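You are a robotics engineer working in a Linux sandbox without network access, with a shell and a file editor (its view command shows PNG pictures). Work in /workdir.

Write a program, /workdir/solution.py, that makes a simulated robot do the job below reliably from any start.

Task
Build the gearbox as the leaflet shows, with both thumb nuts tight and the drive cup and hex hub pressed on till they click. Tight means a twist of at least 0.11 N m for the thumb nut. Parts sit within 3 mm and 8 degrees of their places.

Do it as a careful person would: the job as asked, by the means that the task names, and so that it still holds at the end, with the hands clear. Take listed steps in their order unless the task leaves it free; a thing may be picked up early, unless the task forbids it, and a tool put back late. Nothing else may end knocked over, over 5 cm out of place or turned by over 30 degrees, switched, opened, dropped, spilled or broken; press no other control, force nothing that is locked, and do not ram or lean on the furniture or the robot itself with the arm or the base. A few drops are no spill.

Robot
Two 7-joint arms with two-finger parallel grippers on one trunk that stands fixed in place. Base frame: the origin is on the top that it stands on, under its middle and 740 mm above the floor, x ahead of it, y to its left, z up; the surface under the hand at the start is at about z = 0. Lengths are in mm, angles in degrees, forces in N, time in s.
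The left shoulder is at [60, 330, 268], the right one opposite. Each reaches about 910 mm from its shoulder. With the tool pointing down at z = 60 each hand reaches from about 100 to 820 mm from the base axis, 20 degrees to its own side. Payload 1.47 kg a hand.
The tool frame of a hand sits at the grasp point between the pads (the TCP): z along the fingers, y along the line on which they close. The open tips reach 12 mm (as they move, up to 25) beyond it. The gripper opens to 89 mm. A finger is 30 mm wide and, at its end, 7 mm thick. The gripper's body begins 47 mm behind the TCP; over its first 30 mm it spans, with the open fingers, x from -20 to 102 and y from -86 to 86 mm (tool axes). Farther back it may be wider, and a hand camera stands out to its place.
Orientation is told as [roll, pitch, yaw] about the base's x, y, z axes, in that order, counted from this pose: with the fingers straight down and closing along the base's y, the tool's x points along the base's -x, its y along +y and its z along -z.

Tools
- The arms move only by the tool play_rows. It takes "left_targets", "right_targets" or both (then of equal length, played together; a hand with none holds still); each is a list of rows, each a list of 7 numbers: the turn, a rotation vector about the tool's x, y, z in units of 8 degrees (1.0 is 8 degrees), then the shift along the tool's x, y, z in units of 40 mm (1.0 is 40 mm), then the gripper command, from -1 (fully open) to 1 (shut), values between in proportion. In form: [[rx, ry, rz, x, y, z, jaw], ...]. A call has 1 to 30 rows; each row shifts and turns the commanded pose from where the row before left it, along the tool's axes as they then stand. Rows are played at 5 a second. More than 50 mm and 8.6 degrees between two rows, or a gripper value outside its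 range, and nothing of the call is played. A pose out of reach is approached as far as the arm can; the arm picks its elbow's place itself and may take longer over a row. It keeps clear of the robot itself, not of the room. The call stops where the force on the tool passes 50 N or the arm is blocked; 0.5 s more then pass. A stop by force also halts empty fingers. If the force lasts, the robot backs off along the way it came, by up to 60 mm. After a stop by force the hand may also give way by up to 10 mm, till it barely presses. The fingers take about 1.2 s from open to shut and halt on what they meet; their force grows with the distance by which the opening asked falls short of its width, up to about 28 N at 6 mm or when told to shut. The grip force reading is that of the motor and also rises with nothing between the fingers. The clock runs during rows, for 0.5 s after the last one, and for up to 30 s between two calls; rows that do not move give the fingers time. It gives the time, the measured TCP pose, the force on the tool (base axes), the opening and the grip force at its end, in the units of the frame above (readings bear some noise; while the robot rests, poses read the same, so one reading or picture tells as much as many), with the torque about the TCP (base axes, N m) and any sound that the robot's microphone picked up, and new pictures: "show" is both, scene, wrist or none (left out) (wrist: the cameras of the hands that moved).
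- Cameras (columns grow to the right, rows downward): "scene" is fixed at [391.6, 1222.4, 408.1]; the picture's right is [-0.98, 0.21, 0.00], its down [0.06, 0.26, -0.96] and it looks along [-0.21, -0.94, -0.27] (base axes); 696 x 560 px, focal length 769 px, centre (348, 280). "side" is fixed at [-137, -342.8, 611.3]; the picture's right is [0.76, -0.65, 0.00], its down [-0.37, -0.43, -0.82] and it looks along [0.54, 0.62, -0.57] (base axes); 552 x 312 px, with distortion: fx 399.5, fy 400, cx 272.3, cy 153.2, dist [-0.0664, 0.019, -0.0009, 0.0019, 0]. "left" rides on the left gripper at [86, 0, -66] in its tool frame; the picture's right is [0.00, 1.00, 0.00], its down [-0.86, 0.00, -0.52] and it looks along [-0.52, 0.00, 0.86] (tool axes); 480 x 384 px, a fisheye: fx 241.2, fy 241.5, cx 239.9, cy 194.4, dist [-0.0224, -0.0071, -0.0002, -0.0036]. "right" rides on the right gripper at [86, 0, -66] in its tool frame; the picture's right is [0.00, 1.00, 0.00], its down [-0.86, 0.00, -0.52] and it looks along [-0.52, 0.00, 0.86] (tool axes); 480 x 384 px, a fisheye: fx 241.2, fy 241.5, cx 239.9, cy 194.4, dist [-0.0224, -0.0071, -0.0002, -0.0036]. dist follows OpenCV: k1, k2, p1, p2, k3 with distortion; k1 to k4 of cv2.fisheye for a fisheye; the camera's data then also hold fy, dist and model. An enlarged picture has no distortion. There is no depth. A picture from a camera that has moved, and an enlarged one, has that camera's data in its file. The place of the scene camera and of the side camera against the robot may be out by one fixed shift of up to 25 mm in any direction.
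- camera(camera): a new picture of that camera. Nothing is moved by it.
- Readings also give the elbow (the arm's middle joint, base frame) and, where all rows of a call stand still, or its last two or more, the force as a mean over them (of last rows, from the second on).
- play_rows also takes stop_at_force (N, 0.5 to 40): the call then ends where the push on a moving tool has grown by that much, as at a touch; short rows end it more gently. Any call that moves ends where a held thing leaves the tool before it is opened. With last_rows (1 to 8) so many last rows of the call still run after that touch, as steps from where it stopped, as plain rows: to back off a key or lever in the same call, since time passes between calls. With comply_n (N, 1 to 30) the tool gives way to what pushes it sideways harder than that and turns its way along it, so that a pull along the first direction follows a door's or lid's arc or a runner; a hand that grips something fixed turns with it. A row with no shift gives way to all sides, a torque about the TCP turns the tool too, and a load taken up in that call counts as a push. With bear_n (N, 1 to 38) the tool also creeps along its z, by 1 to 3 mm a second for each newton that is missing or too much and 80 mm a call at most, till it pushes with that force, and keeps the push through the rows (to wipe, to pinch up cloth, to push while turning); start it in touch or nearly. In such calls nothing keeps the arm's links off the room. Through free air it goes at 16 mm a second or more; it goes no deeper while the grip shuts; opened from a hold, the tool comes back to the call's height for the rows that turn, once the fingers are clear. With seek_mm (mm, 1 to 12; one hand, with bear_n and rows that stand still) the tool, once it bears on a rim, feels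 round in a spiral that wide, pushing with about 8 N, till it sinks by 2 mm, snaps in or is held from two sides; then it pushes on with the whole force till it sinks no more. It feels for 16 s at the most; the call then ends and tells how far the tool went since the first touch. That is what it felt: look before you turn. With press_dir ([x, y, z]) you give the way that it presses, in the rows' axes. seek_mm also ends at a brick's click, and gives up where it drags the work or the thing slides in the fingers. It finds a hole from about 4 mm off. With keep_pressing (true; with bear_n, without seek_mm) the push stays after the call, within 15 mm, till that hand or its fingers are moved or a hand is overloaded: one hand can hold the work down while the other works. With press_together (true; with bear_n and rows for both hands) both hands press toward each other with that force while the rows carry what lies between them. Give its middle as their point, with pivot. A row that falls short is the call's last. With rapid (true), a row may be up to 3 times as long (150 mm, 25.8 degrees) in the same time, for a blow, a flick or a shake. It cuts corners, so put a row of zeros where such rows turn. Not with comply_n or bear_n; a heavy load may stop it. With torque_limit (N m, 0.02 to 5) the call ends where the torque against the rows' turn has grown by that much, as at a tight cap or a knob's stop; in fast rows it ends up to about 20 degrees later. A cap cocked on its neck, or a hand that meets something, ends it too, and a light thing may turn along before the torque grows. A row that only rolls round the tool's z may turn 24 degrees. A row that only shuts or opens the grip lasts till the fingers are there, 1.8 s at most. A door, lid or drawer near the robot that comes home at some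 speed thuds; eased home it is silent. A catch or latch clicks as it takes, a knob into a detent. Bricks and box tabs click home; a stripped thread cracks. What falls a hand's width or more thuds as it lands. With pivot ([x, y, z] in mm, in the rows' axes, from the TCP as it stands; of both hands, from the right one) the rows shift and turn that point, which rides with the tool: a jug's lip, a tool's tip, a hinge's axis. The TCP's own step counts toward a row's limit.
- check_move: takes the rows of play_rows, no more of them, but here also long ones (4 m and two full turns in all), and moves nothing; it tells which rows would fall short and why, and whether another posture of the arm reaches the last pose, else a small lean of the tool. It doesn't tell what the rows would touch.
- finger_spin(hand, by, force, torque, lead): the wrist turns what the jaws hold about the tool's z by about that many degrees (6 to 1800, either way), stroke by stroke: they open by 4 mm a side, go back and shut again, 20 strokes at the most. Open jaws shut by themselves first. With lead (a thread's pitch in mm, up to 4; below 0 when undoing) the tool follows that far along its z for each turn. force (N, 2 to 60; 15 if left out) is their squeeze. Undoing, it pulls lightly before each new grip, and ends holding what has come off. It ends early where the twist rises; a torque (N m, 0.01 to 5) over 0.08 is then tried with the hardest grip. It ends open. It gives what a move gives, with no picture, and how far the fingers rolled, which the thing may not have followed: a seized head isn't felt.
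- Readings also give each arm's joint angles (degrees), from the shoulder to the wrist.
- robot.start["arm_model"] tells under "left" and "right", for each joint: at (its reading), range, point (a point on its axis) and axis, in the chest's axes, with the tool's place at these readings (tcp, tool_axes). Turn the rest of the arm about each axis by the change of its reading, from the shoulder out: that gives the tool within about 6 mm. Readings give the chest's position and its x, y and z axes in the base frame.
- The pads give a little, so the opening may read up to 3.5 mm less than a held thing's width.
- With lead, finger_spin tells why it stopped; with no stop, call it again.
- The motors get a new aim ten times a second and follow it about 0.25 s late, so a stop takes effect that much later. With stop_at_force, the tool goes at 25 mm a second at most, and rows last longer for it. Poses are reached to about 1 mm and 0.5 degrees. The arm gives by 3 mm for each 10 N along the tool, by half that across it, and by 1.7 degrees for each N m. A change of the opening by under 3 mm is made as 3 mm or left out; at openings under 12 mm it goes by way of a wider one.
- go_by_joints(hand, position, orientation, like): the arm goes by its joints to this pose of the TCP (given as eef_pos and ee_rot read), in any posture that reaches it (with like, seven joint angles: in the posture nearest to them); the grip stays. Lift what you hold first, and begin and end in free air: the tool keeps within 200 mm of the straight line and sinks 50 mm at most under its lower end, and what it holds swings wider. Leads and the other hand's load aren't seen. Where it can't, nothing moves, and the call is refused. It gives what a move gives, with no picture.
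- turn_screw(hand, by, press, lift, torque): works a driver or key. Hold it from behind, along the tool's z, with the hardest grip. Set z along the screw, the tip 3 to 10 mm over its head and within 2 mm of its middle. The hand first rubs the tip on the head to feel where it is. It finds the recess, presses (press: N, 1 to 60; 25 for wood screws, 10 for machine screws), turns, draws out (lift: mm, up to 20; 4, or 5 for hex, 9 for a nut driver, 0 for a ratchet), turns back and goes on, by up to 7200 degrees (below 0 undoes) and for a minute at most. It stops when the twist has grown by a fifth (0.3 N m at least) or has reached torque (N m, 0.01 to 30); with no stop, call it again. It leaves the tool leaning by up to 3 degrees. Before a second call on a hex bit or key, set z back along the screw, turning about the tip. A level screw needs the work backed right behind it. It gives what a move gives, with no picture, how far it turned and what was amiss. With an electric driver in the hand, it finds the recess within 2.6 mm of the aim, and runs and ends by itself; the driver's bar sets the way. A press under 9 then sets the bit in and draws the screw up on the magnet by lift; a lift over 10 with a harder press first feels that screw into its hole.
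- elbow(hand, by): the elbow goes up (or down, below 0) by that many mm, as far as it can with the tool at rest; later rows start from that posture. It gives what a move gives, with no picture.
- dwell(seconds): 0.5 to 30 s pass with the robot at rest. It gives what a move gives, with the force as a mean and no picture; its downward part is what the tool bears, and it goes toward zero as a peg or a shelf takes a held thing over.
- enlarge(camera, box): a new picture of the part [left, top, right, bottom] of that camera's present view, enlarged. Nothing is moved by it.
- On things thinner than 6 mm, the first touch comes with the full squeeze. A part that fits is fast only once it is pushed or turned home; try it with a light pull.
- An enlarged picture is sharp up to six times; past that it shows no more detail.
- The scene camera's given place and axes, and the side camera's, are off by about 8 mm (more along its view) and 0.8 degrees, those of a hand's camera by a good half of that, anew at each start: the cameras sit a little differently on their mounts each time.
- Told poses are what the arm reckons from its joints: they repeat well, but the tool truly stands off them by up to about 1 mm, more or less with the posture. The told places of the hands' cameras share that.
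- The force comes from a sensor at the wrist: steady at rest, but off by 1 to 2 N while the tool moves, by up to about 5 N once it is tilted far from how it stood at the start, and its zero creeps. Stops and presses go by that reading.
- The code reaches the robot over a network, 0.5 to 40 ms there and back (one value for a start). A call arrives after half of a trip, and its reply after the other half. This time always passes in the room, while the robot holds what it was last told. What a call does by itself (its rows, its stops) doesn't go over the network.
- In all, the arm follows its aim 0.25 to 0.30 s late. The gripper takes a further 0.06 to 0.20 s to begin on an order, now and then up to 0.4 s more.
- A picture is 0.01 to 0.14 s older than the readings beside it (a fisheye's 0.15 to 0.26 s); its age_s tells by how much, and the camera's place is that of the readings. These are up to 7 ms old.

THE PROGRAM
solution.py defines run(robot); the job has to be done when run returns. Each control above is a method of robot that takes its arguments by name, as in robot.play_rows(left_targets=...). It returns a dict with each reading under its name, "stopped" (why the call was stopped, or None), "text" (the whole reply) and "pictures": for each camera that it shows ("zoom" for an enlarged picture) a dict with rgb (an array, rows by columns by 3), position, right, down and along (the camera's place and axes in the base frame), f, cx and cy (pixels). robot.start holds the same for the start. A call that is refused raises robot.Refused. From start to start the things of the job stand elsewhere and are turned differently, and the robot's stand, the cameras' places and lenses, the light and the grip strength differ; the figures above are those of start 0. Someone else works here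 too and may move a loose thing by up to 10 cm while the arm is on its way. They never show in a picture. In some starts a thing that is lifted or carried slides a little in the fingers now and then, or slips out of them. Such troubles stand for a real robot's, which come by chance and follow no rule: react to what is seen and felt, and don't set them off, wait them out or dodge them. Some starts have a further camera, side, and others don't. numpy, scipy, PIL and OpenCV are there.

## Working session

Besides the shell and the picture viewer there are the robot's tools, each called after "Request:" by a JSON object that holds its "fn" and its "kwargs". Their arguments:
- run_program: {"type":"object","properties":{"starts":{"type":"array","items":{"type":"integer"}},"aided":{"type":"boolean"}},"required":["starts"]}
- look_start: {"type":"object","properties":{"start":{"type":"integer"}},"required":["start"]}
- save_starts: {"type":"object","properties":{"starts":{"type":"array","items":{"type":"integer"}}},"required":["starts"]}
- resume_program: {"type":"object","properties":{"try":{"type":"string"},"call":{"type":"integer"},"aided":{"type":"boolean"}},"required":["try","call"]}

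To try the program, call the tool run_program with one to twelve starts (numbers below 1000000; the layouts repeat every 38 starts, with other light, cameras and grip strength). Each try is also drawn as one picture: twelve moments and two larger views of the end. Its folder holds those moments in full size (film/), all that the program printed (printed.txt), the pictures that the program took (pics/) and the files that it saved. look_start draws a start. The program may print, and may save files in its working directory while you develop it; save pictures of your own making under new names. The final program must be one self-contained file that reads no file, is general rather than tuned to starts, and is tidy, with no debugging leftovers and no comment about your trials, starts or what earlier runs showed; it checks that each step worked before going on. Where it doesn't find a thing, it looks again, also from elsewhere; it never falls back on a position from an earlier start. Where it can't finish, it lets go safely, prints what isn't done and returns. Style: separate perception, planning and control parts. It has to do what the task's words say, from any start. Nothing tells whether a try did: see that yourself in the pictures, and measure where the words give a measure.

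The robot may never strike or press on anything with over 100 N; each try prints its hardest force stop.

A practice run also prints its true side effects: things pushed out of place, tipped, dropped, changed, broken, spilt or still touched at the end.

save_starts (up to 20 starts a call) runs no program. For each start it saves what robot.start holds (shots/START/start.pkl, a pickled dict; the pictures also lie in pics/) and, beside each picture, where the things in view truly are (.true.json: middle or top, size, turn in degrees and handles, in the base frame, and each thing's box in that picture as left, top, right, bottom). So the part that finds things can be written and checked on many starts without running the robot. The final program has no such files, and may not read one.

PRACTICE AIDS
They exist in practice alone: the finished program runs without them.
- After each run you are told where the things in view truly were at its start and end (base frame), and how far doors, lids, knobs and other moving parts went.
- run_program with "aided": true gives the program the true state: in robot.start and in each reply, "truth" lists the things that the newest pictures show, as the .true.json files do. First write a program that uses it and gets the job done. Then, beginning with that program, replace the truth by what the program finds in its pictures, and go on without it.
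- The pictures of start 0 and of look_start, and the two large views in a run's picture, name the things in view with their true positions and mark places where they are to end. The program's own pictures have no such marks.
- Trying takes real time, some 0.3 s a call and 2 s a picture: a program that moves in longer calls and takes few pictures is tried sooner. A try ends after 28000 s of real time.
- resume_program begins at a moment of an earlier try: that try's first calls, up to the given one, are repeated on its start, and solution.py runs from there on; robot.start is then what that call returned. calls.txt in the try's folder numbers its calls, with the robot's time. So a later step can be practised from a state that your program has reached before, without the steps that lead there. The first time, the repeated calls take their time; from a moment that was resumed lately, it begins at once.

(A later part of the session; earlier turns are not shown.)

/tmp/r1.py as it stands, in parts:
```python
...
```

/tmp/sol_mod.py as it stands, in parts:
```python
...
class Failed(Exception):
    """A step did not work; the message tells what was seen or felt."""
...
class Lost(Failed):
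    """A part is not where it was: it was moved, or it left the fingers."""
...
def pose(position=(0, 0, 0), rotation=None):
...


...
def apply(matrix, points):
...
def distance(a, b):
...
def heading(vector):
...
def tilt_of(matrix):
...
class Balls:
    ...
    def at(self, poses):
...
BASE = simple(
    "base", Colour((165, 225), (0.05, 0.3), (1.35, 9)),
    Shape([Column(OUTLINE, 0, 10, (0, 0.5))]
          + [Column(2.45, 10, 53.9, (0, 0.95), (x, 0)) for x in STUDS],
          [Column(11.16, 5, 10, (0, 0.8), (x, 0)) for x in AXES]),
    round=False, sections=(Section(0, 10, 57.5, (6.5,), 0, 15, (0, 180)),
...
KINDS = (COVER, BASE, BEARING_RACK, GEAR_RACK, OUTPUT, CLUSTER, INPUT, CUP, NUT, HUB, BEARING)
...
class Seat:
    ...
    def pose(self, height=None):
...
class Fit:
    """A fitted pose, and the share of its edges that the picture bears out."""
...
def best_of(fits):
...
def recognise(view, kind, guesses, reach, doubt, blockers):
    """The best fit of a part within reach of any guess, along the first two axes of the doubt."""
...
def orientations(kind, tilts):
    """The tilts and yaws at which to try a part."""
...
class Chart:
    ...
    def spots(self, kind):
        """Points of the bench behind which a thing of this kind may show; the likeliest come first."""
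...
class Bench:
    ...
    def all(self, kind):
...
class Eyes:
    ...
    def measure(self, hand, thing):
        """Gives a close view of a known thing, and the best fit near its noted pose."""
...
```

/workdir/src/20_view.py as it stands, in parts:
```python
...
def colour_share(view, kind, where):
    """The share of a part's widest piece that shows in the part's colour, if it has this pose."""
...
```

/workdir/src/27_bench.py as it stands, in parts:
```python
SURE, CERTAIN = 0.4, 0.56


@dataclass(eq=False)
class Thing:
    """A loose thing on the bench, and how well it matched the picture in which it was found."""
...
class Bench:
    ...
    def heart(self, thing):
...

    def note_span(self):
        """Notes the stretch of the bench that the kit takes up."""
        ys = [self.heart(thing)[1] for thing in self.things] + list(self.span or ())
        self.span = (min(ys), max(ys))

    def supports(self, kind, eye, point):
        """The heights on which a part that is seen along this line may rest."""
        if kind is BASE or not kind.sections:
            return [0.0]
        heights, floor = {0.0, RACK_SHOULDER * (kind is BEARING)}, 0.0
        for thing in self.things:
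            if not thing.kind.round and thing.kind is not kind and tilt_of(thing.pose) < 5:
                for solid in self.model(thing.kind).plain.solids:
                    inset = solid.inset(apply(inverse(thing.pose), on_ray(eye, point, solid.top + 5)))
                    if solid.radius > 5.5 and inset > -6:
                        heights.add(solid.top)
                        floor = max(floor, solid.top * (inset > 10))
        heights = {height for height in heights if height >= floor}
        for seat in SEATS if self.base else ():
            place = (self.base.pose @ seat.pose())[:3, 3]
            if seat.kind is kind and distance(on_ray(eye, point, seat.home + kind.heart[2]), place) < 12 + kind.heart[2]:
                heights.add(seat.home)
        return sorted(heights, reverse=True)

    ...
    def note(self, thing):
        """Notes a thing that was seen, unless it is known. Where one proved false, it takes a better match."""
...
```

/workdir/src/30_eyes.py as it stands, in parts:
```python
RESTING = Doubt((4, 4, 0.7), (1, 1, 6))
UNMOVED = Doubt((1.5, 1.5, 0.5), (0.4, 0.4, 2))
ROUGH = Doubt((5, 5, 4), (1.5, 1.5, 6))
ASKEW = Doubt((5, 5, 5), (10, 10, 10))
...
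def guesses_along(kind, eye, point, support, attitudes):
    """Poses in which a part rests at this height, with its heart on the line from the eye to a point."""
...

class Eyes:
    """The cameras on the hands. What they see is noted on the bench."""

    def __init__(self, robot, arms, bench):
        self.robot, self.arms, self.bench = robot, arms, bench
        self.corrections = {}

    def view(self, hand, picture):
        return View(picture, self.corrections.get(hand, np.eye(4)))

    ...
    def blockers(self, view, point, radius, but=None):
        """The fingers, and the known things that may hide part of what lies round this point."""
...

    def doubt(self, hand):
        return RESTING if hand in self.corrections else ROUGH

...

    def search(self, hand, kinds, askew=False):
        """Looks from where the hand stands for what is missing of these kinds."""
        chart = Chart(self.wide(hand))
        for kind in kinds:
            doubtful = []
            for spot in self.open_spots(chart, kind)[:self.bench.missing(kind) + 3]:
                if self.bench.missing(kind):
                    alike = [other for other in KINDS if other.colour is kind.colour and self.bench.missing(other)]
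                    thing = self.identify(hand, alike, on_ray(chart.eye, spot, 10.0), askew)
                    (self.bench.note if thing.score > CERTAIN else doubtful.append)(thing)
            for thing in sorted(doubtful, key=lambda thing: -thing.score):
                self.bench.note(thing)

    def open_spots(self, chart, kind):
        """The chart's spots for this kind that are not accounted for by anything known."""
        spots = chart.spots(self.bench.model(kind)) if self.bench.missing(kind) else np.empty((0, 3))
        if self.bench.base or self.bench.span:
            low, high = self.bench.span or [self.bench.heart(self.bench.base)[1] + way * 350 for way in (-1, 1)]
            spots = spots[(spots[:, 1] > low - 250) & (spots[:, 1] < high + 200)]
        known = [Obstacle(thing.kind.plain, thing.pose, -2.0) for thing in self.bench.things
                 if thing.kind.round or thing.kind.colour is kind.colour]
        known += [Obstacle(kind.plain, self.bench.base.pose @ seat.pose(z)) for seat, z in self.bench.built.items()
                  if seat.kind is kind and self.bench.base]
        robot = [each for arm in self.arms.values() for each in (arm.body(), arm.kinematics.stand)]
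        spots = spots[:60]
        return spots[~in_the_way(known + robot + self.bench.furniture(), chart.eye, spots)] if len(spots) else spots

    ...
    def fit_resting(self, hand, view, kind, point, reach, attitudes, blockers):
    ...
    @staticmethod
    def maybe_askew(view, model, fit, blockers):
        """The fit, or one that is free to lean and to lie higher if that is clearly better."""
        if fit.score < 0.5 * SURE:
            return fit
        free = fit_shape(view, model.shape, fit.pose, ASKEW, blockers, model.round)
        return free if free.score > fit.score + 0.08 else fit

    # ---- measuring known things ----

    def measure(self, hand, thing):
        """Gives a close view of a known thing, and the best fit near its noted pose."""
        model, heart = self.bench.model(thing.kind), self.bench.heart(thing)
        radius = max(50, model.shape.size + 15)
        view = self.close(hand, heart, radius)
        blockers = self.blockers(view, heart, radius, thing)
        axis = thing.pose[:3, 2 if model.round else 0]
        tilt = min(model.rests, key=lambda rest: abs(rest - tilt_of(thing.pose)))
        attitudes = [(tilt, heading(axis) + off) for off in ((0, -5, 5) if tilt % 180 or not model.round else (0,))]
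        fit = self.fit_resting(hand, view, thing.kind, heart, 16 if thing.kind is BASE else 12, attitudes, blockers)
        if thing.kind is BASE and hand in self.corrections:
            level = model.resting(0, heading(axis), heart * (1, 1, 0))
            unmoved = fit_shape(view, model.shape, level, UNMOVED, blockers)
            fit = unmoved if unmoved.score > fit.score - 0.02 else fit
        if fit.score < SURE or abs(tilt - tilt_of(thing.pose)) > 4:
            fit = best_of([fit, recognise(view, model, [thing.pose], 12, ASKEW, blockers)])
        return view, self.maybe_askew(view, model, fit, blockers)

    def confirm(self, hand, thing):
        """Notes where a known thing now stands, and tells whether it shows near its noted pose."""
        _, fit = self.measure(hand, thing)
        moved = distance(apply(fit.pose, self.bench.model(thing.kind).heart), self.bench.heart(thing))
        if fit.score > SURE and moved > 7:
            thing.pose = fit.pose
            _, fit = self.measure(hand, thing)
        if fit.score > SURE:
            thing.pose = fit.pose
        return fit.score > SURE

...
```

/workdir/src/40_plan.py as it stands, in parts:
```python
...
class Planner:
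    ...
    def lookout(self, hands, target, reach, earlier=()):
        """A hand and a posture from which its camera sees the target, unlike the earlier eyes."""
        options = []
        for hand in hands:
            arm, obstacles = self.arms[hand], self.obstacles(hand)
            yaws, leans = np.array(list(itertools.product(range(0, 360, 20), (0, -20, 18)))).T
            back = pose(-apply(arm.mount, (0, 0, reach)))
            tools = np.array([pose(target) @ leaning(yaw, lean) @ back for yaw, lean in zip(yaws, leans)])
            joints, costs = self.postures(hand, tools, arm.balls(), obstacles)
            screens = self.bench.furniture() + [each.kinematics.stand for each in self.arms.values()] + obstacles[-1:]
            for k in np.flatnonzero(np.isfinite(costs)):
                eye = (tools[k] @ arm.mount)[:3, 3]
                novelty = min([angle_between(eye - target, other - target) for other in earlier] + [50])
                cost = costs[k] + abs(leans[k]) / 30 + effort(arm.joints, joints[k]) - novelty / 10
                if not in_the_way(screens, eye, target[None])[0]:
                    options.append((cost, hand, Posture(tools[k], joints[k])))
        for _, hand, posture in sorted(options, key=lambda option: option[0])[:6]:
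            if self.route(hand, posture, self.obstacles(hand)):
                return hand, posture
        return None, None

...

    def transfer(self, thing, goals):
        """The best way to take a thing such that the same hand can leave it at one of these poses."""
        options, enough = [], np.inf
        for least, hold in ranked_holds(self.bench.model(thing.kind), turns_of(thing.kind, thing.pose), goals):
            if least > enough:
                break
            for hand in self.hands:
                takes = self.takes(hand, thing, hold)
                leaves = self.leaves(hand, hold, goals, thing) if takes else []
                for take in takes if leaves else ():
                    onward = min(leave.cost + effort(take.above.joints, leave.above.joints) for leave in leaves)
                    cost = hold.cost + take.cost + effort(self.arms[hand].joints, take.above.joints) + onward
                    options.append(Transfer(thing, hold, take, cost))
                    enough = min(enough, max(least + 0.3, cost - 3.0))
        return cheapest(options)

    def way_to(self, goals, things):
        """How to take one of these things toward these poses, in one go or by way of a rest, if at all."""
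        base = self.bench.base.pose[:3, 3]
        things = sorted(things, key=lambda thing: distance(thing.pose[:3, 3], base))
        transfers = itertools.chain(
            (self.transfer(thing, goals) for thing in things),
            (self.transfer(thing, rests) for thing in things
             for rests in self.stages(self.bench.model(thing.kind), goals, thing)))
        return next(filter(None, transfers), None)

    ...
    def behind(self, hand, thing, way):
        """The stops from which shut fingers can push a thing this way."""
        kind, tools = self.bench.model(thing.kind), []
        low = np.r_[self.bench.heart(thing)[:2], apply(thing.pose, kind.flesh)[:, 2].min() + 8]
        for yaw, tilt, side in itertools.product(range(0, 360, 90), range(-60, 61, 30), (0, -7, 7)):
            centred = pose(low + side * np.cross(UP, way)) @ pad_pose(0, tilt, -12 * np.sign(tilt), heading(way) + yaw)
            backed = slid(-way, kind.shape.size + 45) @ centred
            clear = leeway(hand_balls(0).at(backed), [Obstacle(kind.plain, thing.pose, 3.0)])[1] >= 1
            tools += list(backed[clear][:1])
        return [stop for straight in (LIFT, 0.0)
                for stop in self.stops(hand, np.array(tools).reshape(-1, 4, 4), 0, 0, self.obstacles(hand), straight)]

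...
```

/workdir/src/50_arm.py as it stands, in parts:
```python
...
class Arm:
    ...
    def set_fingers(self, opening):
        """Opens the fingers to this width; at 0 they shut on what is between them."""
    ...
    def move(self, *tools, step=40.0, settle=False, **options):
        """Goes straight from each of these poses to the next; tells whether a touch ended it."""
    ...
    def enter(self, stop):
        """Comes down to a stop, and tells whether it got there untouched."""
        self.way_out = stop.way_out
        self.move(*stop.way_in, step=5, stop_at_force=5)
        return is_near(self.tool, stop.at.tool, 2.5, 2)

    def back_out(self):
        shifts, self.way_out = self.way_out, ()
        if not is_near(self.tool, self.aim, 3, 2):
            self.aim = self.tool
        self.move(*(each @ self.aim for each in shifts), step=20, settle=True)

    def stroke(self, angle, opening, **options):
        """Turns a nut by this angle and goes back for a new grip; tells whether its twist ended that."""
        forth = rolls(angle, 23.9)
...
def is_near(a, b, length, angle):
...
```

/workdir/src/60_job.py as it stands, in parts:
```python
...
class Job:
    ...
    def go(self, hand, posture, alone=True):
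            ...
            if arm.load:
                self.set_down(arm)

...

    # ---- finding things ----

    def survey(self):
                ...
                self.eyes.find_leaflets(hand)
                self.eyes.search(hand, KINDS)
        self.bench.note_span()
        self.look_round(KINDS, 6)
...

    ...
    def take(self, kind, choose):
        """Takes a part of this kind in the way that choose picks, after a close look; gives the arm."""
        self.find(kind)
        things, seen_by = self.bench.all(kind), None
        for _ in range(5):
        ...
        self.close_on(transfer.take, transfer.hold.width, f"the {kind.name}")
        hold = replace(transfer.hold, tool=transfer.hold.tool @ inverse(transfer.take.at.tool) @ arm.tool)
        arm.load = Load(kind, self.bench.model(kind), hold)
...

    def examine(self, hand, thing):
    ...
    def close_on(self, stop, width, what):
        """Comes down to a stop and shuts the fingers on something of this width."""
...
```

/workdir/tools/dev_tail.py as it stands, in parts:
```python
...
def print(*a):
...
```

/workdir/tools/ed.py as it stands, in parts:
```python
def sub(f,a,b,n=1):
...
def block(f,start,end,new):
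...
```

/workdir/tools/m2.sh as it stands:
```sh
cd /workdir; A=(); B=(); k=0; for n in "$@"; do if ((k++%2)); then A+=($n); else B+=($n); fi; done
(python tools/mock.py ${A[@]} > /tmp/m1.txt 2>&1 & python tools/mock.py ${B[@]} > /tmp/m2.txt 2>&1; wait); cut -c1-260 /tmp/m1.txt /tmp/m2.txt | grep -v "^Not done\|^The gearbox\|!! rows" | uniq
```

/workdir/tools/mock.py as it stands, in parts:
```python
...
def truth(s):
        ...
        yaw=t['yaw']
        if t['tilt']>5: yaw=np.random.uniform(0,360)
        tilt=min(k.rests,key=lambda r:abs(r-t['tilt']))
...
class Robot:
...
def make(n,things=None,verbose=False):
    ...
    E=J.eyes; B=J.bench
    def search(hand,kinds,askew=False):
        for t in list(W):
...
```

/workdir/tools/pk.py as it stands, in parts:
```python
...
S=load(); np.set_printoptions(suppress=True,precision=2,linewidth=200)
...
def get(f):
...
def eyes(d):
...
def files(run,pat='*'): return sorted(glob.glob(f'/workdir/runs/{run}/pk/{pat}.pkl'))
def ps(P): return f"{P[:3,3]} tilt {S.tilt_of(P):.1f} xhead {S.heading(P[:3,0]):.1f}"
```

View /workdir/v/a.png

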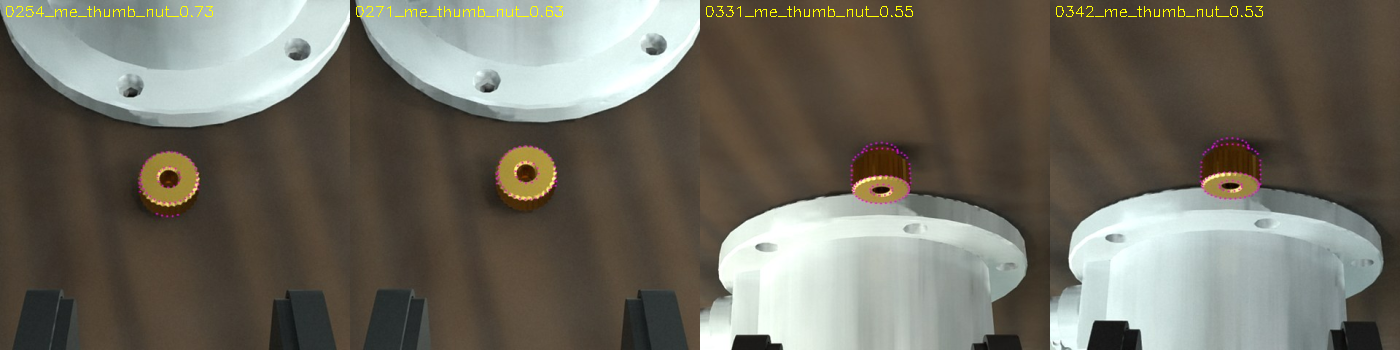

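```bash
cd /workdir && cat > /tmp/r2.py <<'E'
import sys; sys.path.insert(0,'/workdir/tools')
from pk import *
rec=S.recognise; fs=S.fit_shape
def fit_shape(view,shape,guess,doubt,blockers,spins=False):
    f=fs(view,shape,guess,doubt,blockers,spins); print('    ',{id(S.RESTING):'rest',id(S.ASKEW):'askew'}.get(id(doubt)),guess[:3,3],'->',f"{f.score:.2f}",ps(f.pose),f"col {S.colour_share(view,S.NUT,f.pose):.2f}"); return f
S.fit_shape=fit_shape
for n in (271,331,342):
    d=get(files('033_start146',f'0{n}_me')[0]); E=eyes(d); t=min(E.bench.all(S.NUT),key=lambda t:S.distance(t.pose[:3,3],d['was'][:3,3])); t.pose=d['was']
    v,f=E.measure(d['hand'],t); print(n,f.score,ps(f.pose),'eye',v.eye)
E
python /tmp/r2.py; sed -n 170,204p src/20_view.py
```

```text
     rest [  84.25 -244.96   -0.  ] -> 0.45 [  84.28 -244.76   -0.  ] tilt 0.0 xhead -170.8 col 0.87
     askew [  84.28 -244.76   -0.  ] -> 0.63 [  84.19 -245.16    2.75] tilt 4.8 xhead -170.6 col 0.98
271 0.6264144172386511 [  84.19 -245.16    2.75] tilt 4.8 xhead -170.6 eye [ 110.43 -146.95  218.32]
     rest [  84.12 -246.03    0.  ] -> 0.35 [  84.47 -245.94   -0.  ] tilt 0.1 xhead 87.6 col 0.37
     askew [  85.42 -242.34    2.89] -> 0.55 [  85.28 -241.81    2.93] tilt 2.4 xhead -175.8 col 0.45
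     askew [  85.28 -241.81    2.93] -> 0.55 [  85.29 -241.67    2.99] tilt 2.3 xhead -175.8 col 0.45
331 0.5503321965772621 [  85.28 -241.81    2.93] tilt 2.4 xhead -175.8 eye [132.13 -56.82 114.59]
     rest [  84.58 -244.26    0.  ] -> 0.31 [  84.89 -243.83    0.01] tilt 0.1 xhead 72.7 col 0.32
     askew [  86.   -238.93    2.93] -> 0.53 [  86.16 -238.36    3.46] tilt 2.4 xhead -175.8 col 0.43
     askew [  86.16 -238.36    3.46] -> 0.53 [  86.27 -237.96    3.65] tilt 2.4 xhead -175.8 col 0.43
342 0.5253788508842996 [  86.16 -238.36    3.46] tilt 2.4 xhead -175.8 eye [137.33 -48.46 110.94]
def sweep(view, shape, guesses, reach, cell, blockers, plane):
    """Slides each guessed pose over a plane to where its edges match best; the best come first."""
    shrink = min(1.0, round(1 / (cell * view.scale_at(apply(guesses[0], shape.middle))), 2))
    maps = view.edge_maps(shrink)
    steps = np.arange(-int(reach / cell / 1.2), reach / cell / 1.2) * cell * 1.2
    slides = np.stack(np.meshgrid(steps, steps), axis=-1).reshape(-1, 2)
    slides = slides[np.hypot(*slides.T) <= reach] @ plane
    moves = (slides @ view.pose[:3, :3]).astype(np.float32)
    every = max(2, int(shape.size / 9))
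    fits = []
    for guess in guesses:
        local = inverse(view.pose) @ guess
        points, _, normals = drawn_edges(view, shape, local, blockers, every)
        if len(points) >= 15:
            way = np.round(np.arctan2(normals[:, 1], normals[:, 0]) / np.pi * 8).astype(int) % 8
            pixels = view.pixels(apply(local, points).astype(np.float32) + moves[:, None])
            column, row = (np.clip((pixels[..., i] + 0.5) * shrink, 0, maps.shape[2 - i] - 1).astype(int)
                           for i in (0, 1))
            scores = maps[way, row, column].sum(axis=1) / (len(points) + 10)
            fits.append(Fit(pose(slides[scores.argmax()]) @ guess, float(scores.max())))
    return sorted(fits, key=lambda fit: -fit.score)


def rivals(kind, fits, count, apart):
    """Of these ranked fits, the first few at each tilt that differ in the way they point."""
    ways = {}
    for fit in fits:
        others = ways.setdefault(round(tilt_of(fit.pose) / 20), [])
        way = fit.pose[:3, 2 if kind.round else 0]
        if (fit.score > 0.5 * fits[0].score and len(others) < count
                and all(angle_between(way, other) >= apart for other in others)):
            others.append(way)
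            yield fit
```

```bash
cd /workdir && python - <<'E'
import sys; sys.path.insert(0,'tools')
from ed import *
F='src/30_eyes.py'
sub(F,'''class Eyes:
''','''class Matcher:
    """Fits a kind of part to one view, in which it has to show at least this share of its colour."""

    def __init__(self, bench, view, kind, blockers, calibrated, colour):
        self.bench, self.view, self.kind, self.blockers = bench, view, kind, blockers
        self.calibrated, self.colour = calibrated, colour
        self.model, self.doubt = bench.model(kind), RESTING if calibrated else ROUGH

    def weighed(self, fit):
        """The fit, marked down if a small part cannot rest there or does not show its colour there."""
        if not self.kind.round:
            return fit
        off_colour = fit.score < CERTAIN and colour_share(self.view, self.kind, fit.pose) < self.colour
        misfit = np.clip(self.bench.misfit(self.kind, fit.pose) - 1, 0, 5)
        return Fit(fit.pose, fit.score / (1 + off_colour) - 0.02 * misfit)

    def near(self, guesses, reach, doubt):
        return self.weighed(recognise(self.view, self.model, guesses, reach, doubt, self.blockers))

    def on(self, supports, point, reach, attitudes, doubt):
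        """The best fit of the part at one of these heights, with one of these tilts and yaws."""
        return best_of([self.near(guesses_along(self.model, self.view.eye, point, support, attitudes), reach, doubt)
                        for support in supports])

    def resting(self, point, reach, attitudes):
        if not self.calibrated and len(attitudes) < 10:
            return self.on((-7.0, 0.0, 7.0), point, reach, attitudes, self.doubt)
        return self.on(self.bench.supports(self.kind, self.view.eye, point), point, reach, attitudes, self.doubt)

    def resting_like(self, where, reach, offs=(0,)):
        """The best fit at rest that is much like this pose, give or take these turns."""
        tilt = min(self.model.rests, key=lambda rest: abs(rest - tilt_of(where)))
        yaw = heading(where[:3, 2 if self.model.round else 0])
        attitudes = [(tilt, yaw + off) for off in (offs if tilt % 180 or not self.model.round else (0,))]
        return self.resting(apply(where, self.model.heart), reach, attitudes)

    def askew(self, point, reach):
        attitudes = list(itertools.product(range(12, 180 if self.kind.round else 40, 15), range(0, 360, 18)))
        return self.on(self.bench.supports(self.kind, self.view.eye, point)[:2], point, reach, attitudes, ASKEW)

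    def settled(self, resting, *askew):
        """A fit at rest, unless one that is free to lean and to lie higher is clearly better."""
        best = best_of([resting, *askew])
        if best.score < 0.5 * SURE:
            return resting
        free = fit_shape(self.view, self.model.shape, best.pose, ASKEW, self.blockers, self.model.round)
        free = best_of([self.weighed(free), *askew])
        if free.score > resting.score + 0.04:
            resting = best_of([resting, self.resting_like(free.pose, 1.5)])
        return free if free.score > resting.score + 0.08 else resting


class Eyes:
''')
block(F,'''    def doubt(self, hand):''','''    # ---- finding things''','''    def matcher(self, hand, view, kind, blockers, colour):
        return Matcher(self.bench, view, kind, blockers, hand in self.corrections, colour)

''')
block(F,'''        for kind in kinds:
            model = self.bench.model(kind)
            fit = self.fit_resting(''','''    # ---- measuring known things''','''        for kind in kinds:
            match = self.matcher(hand, view, kind, blockers, 0.4)
            fit = match.resting(point, reach, orientations(match.model, match.model.rests))
            if fit.score > 0.7 * SURE:
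                fit = best_of([fit, match.near([fit.pose], reach / 2, match.doubt)])
            fit = match.settled(fit, *([match.askew(point, reach)] if askew and fit.score < SURE else []))
            things.append(Thing(kind, fit.pose, fit.score))
        return best_of(things)

''')
block(F,'''        blockers = self.blockers(view, heart, radius, thing)
''','''    def confirm(self''','''        blockers = self.blockers(view, heart, radius, thing)
        match = self.matcher(hand, view, thing.kind, blockers, 0.05 if thing.score > CERTAIN else 0.4)
        fit = match.resting_like(thing.pose, 16 if thing.kind is BASE else 12, (0, -5, 5))
        if thing.kind is BASE and match.calibrated:
            level = model.resting(0, heading(thing.pose[:3, 0]), heart * (1, 1, 0))
            unmoved = fit_shape(view, model.shape, level, UNMOVED, blockers)
            fit = unmoved if unmoved.score > fit.score - 0.02 else fit
        leans = min(abs(rest - tilt_of(thing.pose)) for rest in model.rests) > 4
        return view, match.settled(fit, *([match.near([thing.pose], 12, ASKEW)] if leans or fit.score < SURE else []))

''')
sub(F,'''        if fit.score > SURE:
            thing.pose = fit.pose
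        return''','''        if fit.score > SURE:
            thing.pose, thing.score = fit.pose, max(thing.score, fit.score)
        return''')
sub(F,'''    def search(self, hand, kinds, askew=False):
        """Looks from where the hand stands for what is missing of these kinds."""''','''    def search(self, hand, kinds, askew=False, least=SURE):
        """Looks from where the hand stands for what is missing of these kinds, and matches at least so well."""''')
sub(F,'''            for thing in sorted(doubtful, key=lambda thing: -thing.score):
                self.bench.note(thing)
''','''            for thing in sorted(doubtful, key=lambda thing: -thing.score):
                if thing.score > least and self.bench.outlying(self.bench.heart(thing)[1]) < 130:
                    self.bench.note(thing)
''')
block(F,'''        if self.bench.base or self.bench.span:
''','''        known = [''','''        spots = spots[self.bench.may_hold_kit(spots[:, 1])]
''')
B='src/27_bench.py'
block(B,'''    def note_span(self):''','''    def supports(''','''    def stretch(self):
        """From where to where along the bench the kit is known to lie."""
        ys = [self.heart(thing)[1] for thing in self.things] + list(self.span or ())
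        return (min(ys), max(ys)) if ys else None

    def note_span(self):
        self.span = self.stretch()

    def outlying(self, ys):
        """How far beyond the kit's known stretch these places lie."""
        low, high = self.stretch() or (-np.inf, np.inf)
        return np.maximum(low - ys, ys - high).clip(0)

    def may_hold_kit(self, ys):
        """Which of these places are near enough to the rest of the kit for a part of it to lie there."""
        low, high = self.stretch() or (0, 0)
        return self.outlying(ys) < max(KIT_LENGTH - (high - low), 200)

''')
sub(B,'SURE, CERTAIN = 0.4, 0.56\n','SURE, CERTAIN = 0.4, 0.56\nKIT_LENGTH = 720.0\n')
J='src/60_job.py'
sub(J,'''                self.eyes.search(hand, KINDS)
        self.bench.note_span()''','''                self.eyes.search(hand, KINDS, least=CERTAIN)
        self.bench.note_span()''')
block(J,'''        things, seen_by = self.bench.all(kind), None''','''        hold = replace(transfer.hold''','''        things, seen_by = self.bench.all(kind), []
        for _ in range(6):
            transfer = (seen_by and choose(things, seen_by[-1:])) or choose(things, self.planner.hands)
            if not transfer:
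                self.free(things[0])
                raise Lost(f"the {kind.name} was hemmed in", self.bench.heart(things[0]))
            arm, things = self.arms[transfer.take.hand], [transfer.thing]
            if seen_by[-1:] == [arm.hand] and is_near(arm.tool, transfer.take.above.tool, 25, 20):
                break
            arm.set_fingers(transfer.take.opening)
            self.go(arm.hand, transfer.take.above)
            if seen_by[-2:] == [arm.hand] * 2:
                break
            self.examine(arm.hand, transfer.thing)
            seen_by.append(arm.hand)
        else:
            raise Failed(f"the {kind.name} looks different each time")
        self.close_on(transfer.take, transfer.hold.width, f"the {kind.name}")
''')
P='src/40_plan.py'
sub(P,'''    def transfer(self, thing, goals):
        """The best way to take a thing such that the same hand can leave it at one of these poses."""''','''    def transfer(self, thing, goals, hands):
        """The best way to take a thing such that the same hand can leave it at one of these poses."""''')
sub(P,'''            for hand in self.hands:
                takes =''','''            for hand in hands:
                takes =''')
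sub(P,'def way_to(self, goals, things):','def way_to(self, goals, things, hands):')
sub(P,'(self.transfer(thing, goals) for','(self.transfer(thing, goals, hands) for')
sub(P,'(self.transfer(thing, rests) for','(self.transfer(thing, rests, hands) for')
sub(P,'-12 * np.sign(tilt)','12 * np.sign(tilt)')
A='src/50_arm.py'
sub(A,'''        """Comes down to a stop, and tells whether it got there untouched."""
        self.way_out = stop.way_out
        self.move(*stop.way_in, step=5, stop_at_force=5)
        return is_near(self.tool, stop.at.tool, 2.5, 2)
''','''        """Comes down to a stop, and tells whether it got near enough."""
        self.way_out = stop.way_out
        touched = self.move(*stop.way_in, step=5, stop_at_force=5)
        return is_near(self.tool, stop.at.tool, 2.5 if touched else 3.6, 2)
''')
sub(A,'''        self.move(*(each @ self.aim for each in shifts), step=20, settle=True)
''','''        self.move(*(each @ self.aim for each in shifts), step=20, settle=True)
        if not is_near(self.tool, self.aim, 1.6, 1):
            self.aim = self.tool
''')
sub('tools/mock.py',"if t['tilt']>5: yaw=np.random.uniform(0,360)","if 5<t['tilt']<60: yaw=np.random.uniform(0,360)")
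sub('tools/mock.py',"def search(hand,kinds,askew=False):","def search(hand,kinds,askew=False,least=0):")
E
tools/b.sh final; python /tmp/r2.py | grep -v "^   "; python /tmp/r1.py | head -2; cat tools/drop.py; grep -n "shove" tools/*.py
```

```text
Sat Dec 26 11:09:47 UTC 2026
271 0.7315463055884578 [  83.92 -245.8     0.04] tilt 0.1 xhead 93.9 eye [ 110.43 -146.95  218.32]
331 0.710615067894757 [  83.68 -248.11   -0.13] tilt 0.3 xhead 72.7 eye [132.13 -56.82 114.59]
342 0.6994417282022589 [  84.   -246.13   -0.09] tilt 0.2 xhead 79.2 eye [137.33 -48.46 110.94]
/0054_id.pkl 0.21511081221461772 [466.65 -96.69  40.95] tilt 88.3 xhead -93.9 colour 0.0 median 68.666664
/0056_id.pkl 0.22505412327940577 [299.46 540.44   7.94] tilt 88.2 xhead -151.6 colour 0.0 median 152.66667
"""How often can a dropped part not be got at?"""
import sys; sys.path.insert(0,'/workdir/tools')
from mock import *
def setup(n):
    np.random.seed(n); R,J,W,log=make(n)
    if any(sum(w.kind is k for w in W)<k.count and k.sections for k in S.KINDS): return None
    J.steps=J.steps[:2]; import io,contextlib
    with contextlib.redirect_stdout(io.StringIO()): J.run()
    return J
def drop(B,kind,src,rng):
    for _ in range(200):
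        tilt=rng.choice(kind.rests); a=rng.random()
        p=(src*(1-a)+B.base.pose[:3,3]*a+rng.normal(size=3)*35)*(1,1,0)
        for z in (0,6,10,11,33,43):
            P=kind.resting(tilt,rng.uniform(0,360),p+z*S.UP)
            pts=S.apply(P,kind.flesh)
            if min(o.gap(pts,99).min()+o.slack for o in B.loose()+B.furniture())<-0.3: continue
            if z and min(o.gap((p+z*S.UP)[None],99).min()+o.slack for o in B.loose())>0.1: break
            return S.Thing(kind,P)
if __name__=='__main__':
  for n in map(int,sys.argv[2:]):
    J=setup(n)
    if not J: continue
    B=J.bench; rng=np.random.default_rng(n); bad=[]; t0=time.time(); cnt=0
    for seat in S.SEATS:
        t=min(B.all(seat.kind),key=lambda t:S.distance(t.pose[:3,3],B.base.pose[:3,3])); B.things.remove(t)
        for _ in range(int(sys.argv[1])):
            d=drop(B,seat.kind,t.pose[:3,3],rng); B.things.append(d); cnt+=1
            if not J.planner.way_to(J.planner.seat_goals(seat),[d]):
                res='STUCK'
                for o in [d]+B.near(d,(S.COVER,S.BASE)):
                    st,push=J.planner.shove(o)
                    if st:
                        P=o.pose; o.pose=push@P; ok=J.planner.way_to(J.planner.seat_goals(seat),[d]); o.pose=P
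                        res=f'shove {o.kind.name} {np.linalg.norm(push[:3,3]):.0f} lean {S.leans_of(st.at.tool[None])[0]:.0f} {bool(ok)}'; break
                near=sorted((round(float(S.Obstacle(B.model(o.kind).plain,o.pose).gap(S.apply(d.pose,d.kind.flesh),999).min())),o.kind.name) for o in B.things if o is not d)[:2]
                bad.append(f"{seat.name} t{S.tilt_of(d.pose):.0f} {B.heart(d).round()} {near} {res}")
            B.things.remove(d)
        B.build(seat,seat.home)
    print(n,f'{time.time()-t0:.0f}s',len(bad),'/',cnt,*['\n   '+b for b in bad],flush=True)
tools/drop.py:32:                    st,push=J.planner.shove(o)
tools/drop.py:35:                        res=f'shove {o.kind.name} {np.linalg.norm(push[:3,3]):.0f} lean {S.leans_of(st.at.tool[None])[0]:.0f} {bool(ok)}'; break
```

```bash
cd /workdir && ls && wc -l src/*.py solution.py && cat tools/drop.py && cat tools/m2.sh && cat tools/b.sh
```

```text
old
pics
runs
shots
solution.py
src
start0
tools
v
   129 src/00_head.py
   264 src/10_solids.py
   185 src/15_kit.py
   142 src/17_body.py
   227 src/20_view.py
    57 src/25_chart.py
   145 src/27_bench.py
   300 src/30_eyes.py
   577 src/40_plan.py
   181 src/50_arm.py
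   442 src/60_job.py
  2649 solution.py
  5298 total
"""How often can a dropped part not be got at?"""
import sys; sys.path.insert(0,'/workdir/tools')
from mock import *
def setup(n):
    np.random.seed(n); R,J,W,log=make(n)
    if any(sum(w.kind is k for w in W)<k.count and k.sections for k in S.KINDS): return None
    J.steps=J.steps[:2]; import io,contextlib
    with contextlib.redirect_stdout(io.StringIO()): J.run()
    return J
def drop(B,kind,src,rng):
    for _ in range(200):
        tilt=rng.choice(kind.rests); a=rng.random()
        p=(src*(1-a)+B.base.pose[:3,3]*a+rng.normal(size=3)*35)*(1,1,0)
        for z in (0,6,10,11,33,43):
            P=kind.resting(tilt,rng.uniform(0,360),p+z*S.UP)
            pts=S.apply(P,kind.flesh)
            if min(o.gap(pts,99).min()+o.slack for o in B.loose()+B.furniture())<-0.3: continue
            if z and min(o.gap((p+z*S.UP)[None],99).min()+o.slack for o in B.loose())>0.1: break
            return S.Thing(kind,P)
if __name__=='__main__':
  for n in map(int,sys.argv[2:]):
    J=setup(n)
    if not J: continue
    B=J.bench; rng=np.random.default_rng(n); bad=[]; t0=time.time(); cnt=0
    for seat in S.SEATS:
        t=min(B.all(seat.kind),key=lambda t:S.distance(t.pose[:3,3],B.base.pose[:3,3])); B.things.remove(t)
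        for _ in range(int(sys.argv[1])):
            d=drop(B,seat.kind,t.pose[:3,3],rng); B.things.append(d); cnt+=1
            if not J.planner.way_to(J.planner.seat_goals(seat),[d]):
                res='STUCK'
                for o in [d]+B.near(d,(S.COVER,S.BASE)):
                    st,push=J.planner.shove(o)
                    if st:
                        P=o.pose; o.pose=push@P; ok=J.planner.way_to(J.planner.seat_goals(seat),[d]); o.pose=P
                        res=f'shove {o.kind.name} {np.linalg.norm(push[:3,3]):.0f} lean {S.leans_of(st.at.tool[None])[0]:.0f} {bool(ok)}'; break
                near=sorted((round(float(S.Obstacle(B.model(o.kind).plain,o.pose).gap(S.apply(d.pose,d.kind.flesh),999).min())),o.kind.name) for o in B.things if o is not d)[:2]
                bad.append(f"{seat.name} t{S.tilt_of(d.pose):.0f} {B.heart(d).round()} {near} {res}")
            B.things.remove(d)
        B.build(seat,seat.home)
    print(n,f'{time.time()-t0:.0f}s',len(bad),'/',cnt,*['\n   '+b for b in bad],flush=True)
cd /workdir; A=(); B=(); k=0; for n in "$@"; do if ((k++%2)); then A+=($n); else B+=($n); fi; done
(python tools/mock.py ${A[@]} > /tmp/m1.txt 2>&1 & python tools/mock.py ${B[@]} > /tmp/m2.txt 2>&1; wait); cut -c1-260 /tmp/m1.txt /tmp/m2.txt | grep -v "^Not done\|^The gearbox\|!! rows" | uniq
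#!/bin/bash
# b.sh final | b.sh SKIP_NUTS UNTIL
cd /workdir
if [ "$1" = final ]; then cat src/*.py > solution.py
else cat src/*.py > solution.py; echo "SKIP_NUTS, UNTIL = $1, ${2:-0}" >> solution.py; cat tools/dev_tail.py >> solution.py; fi
python -c "import solution"; date
```

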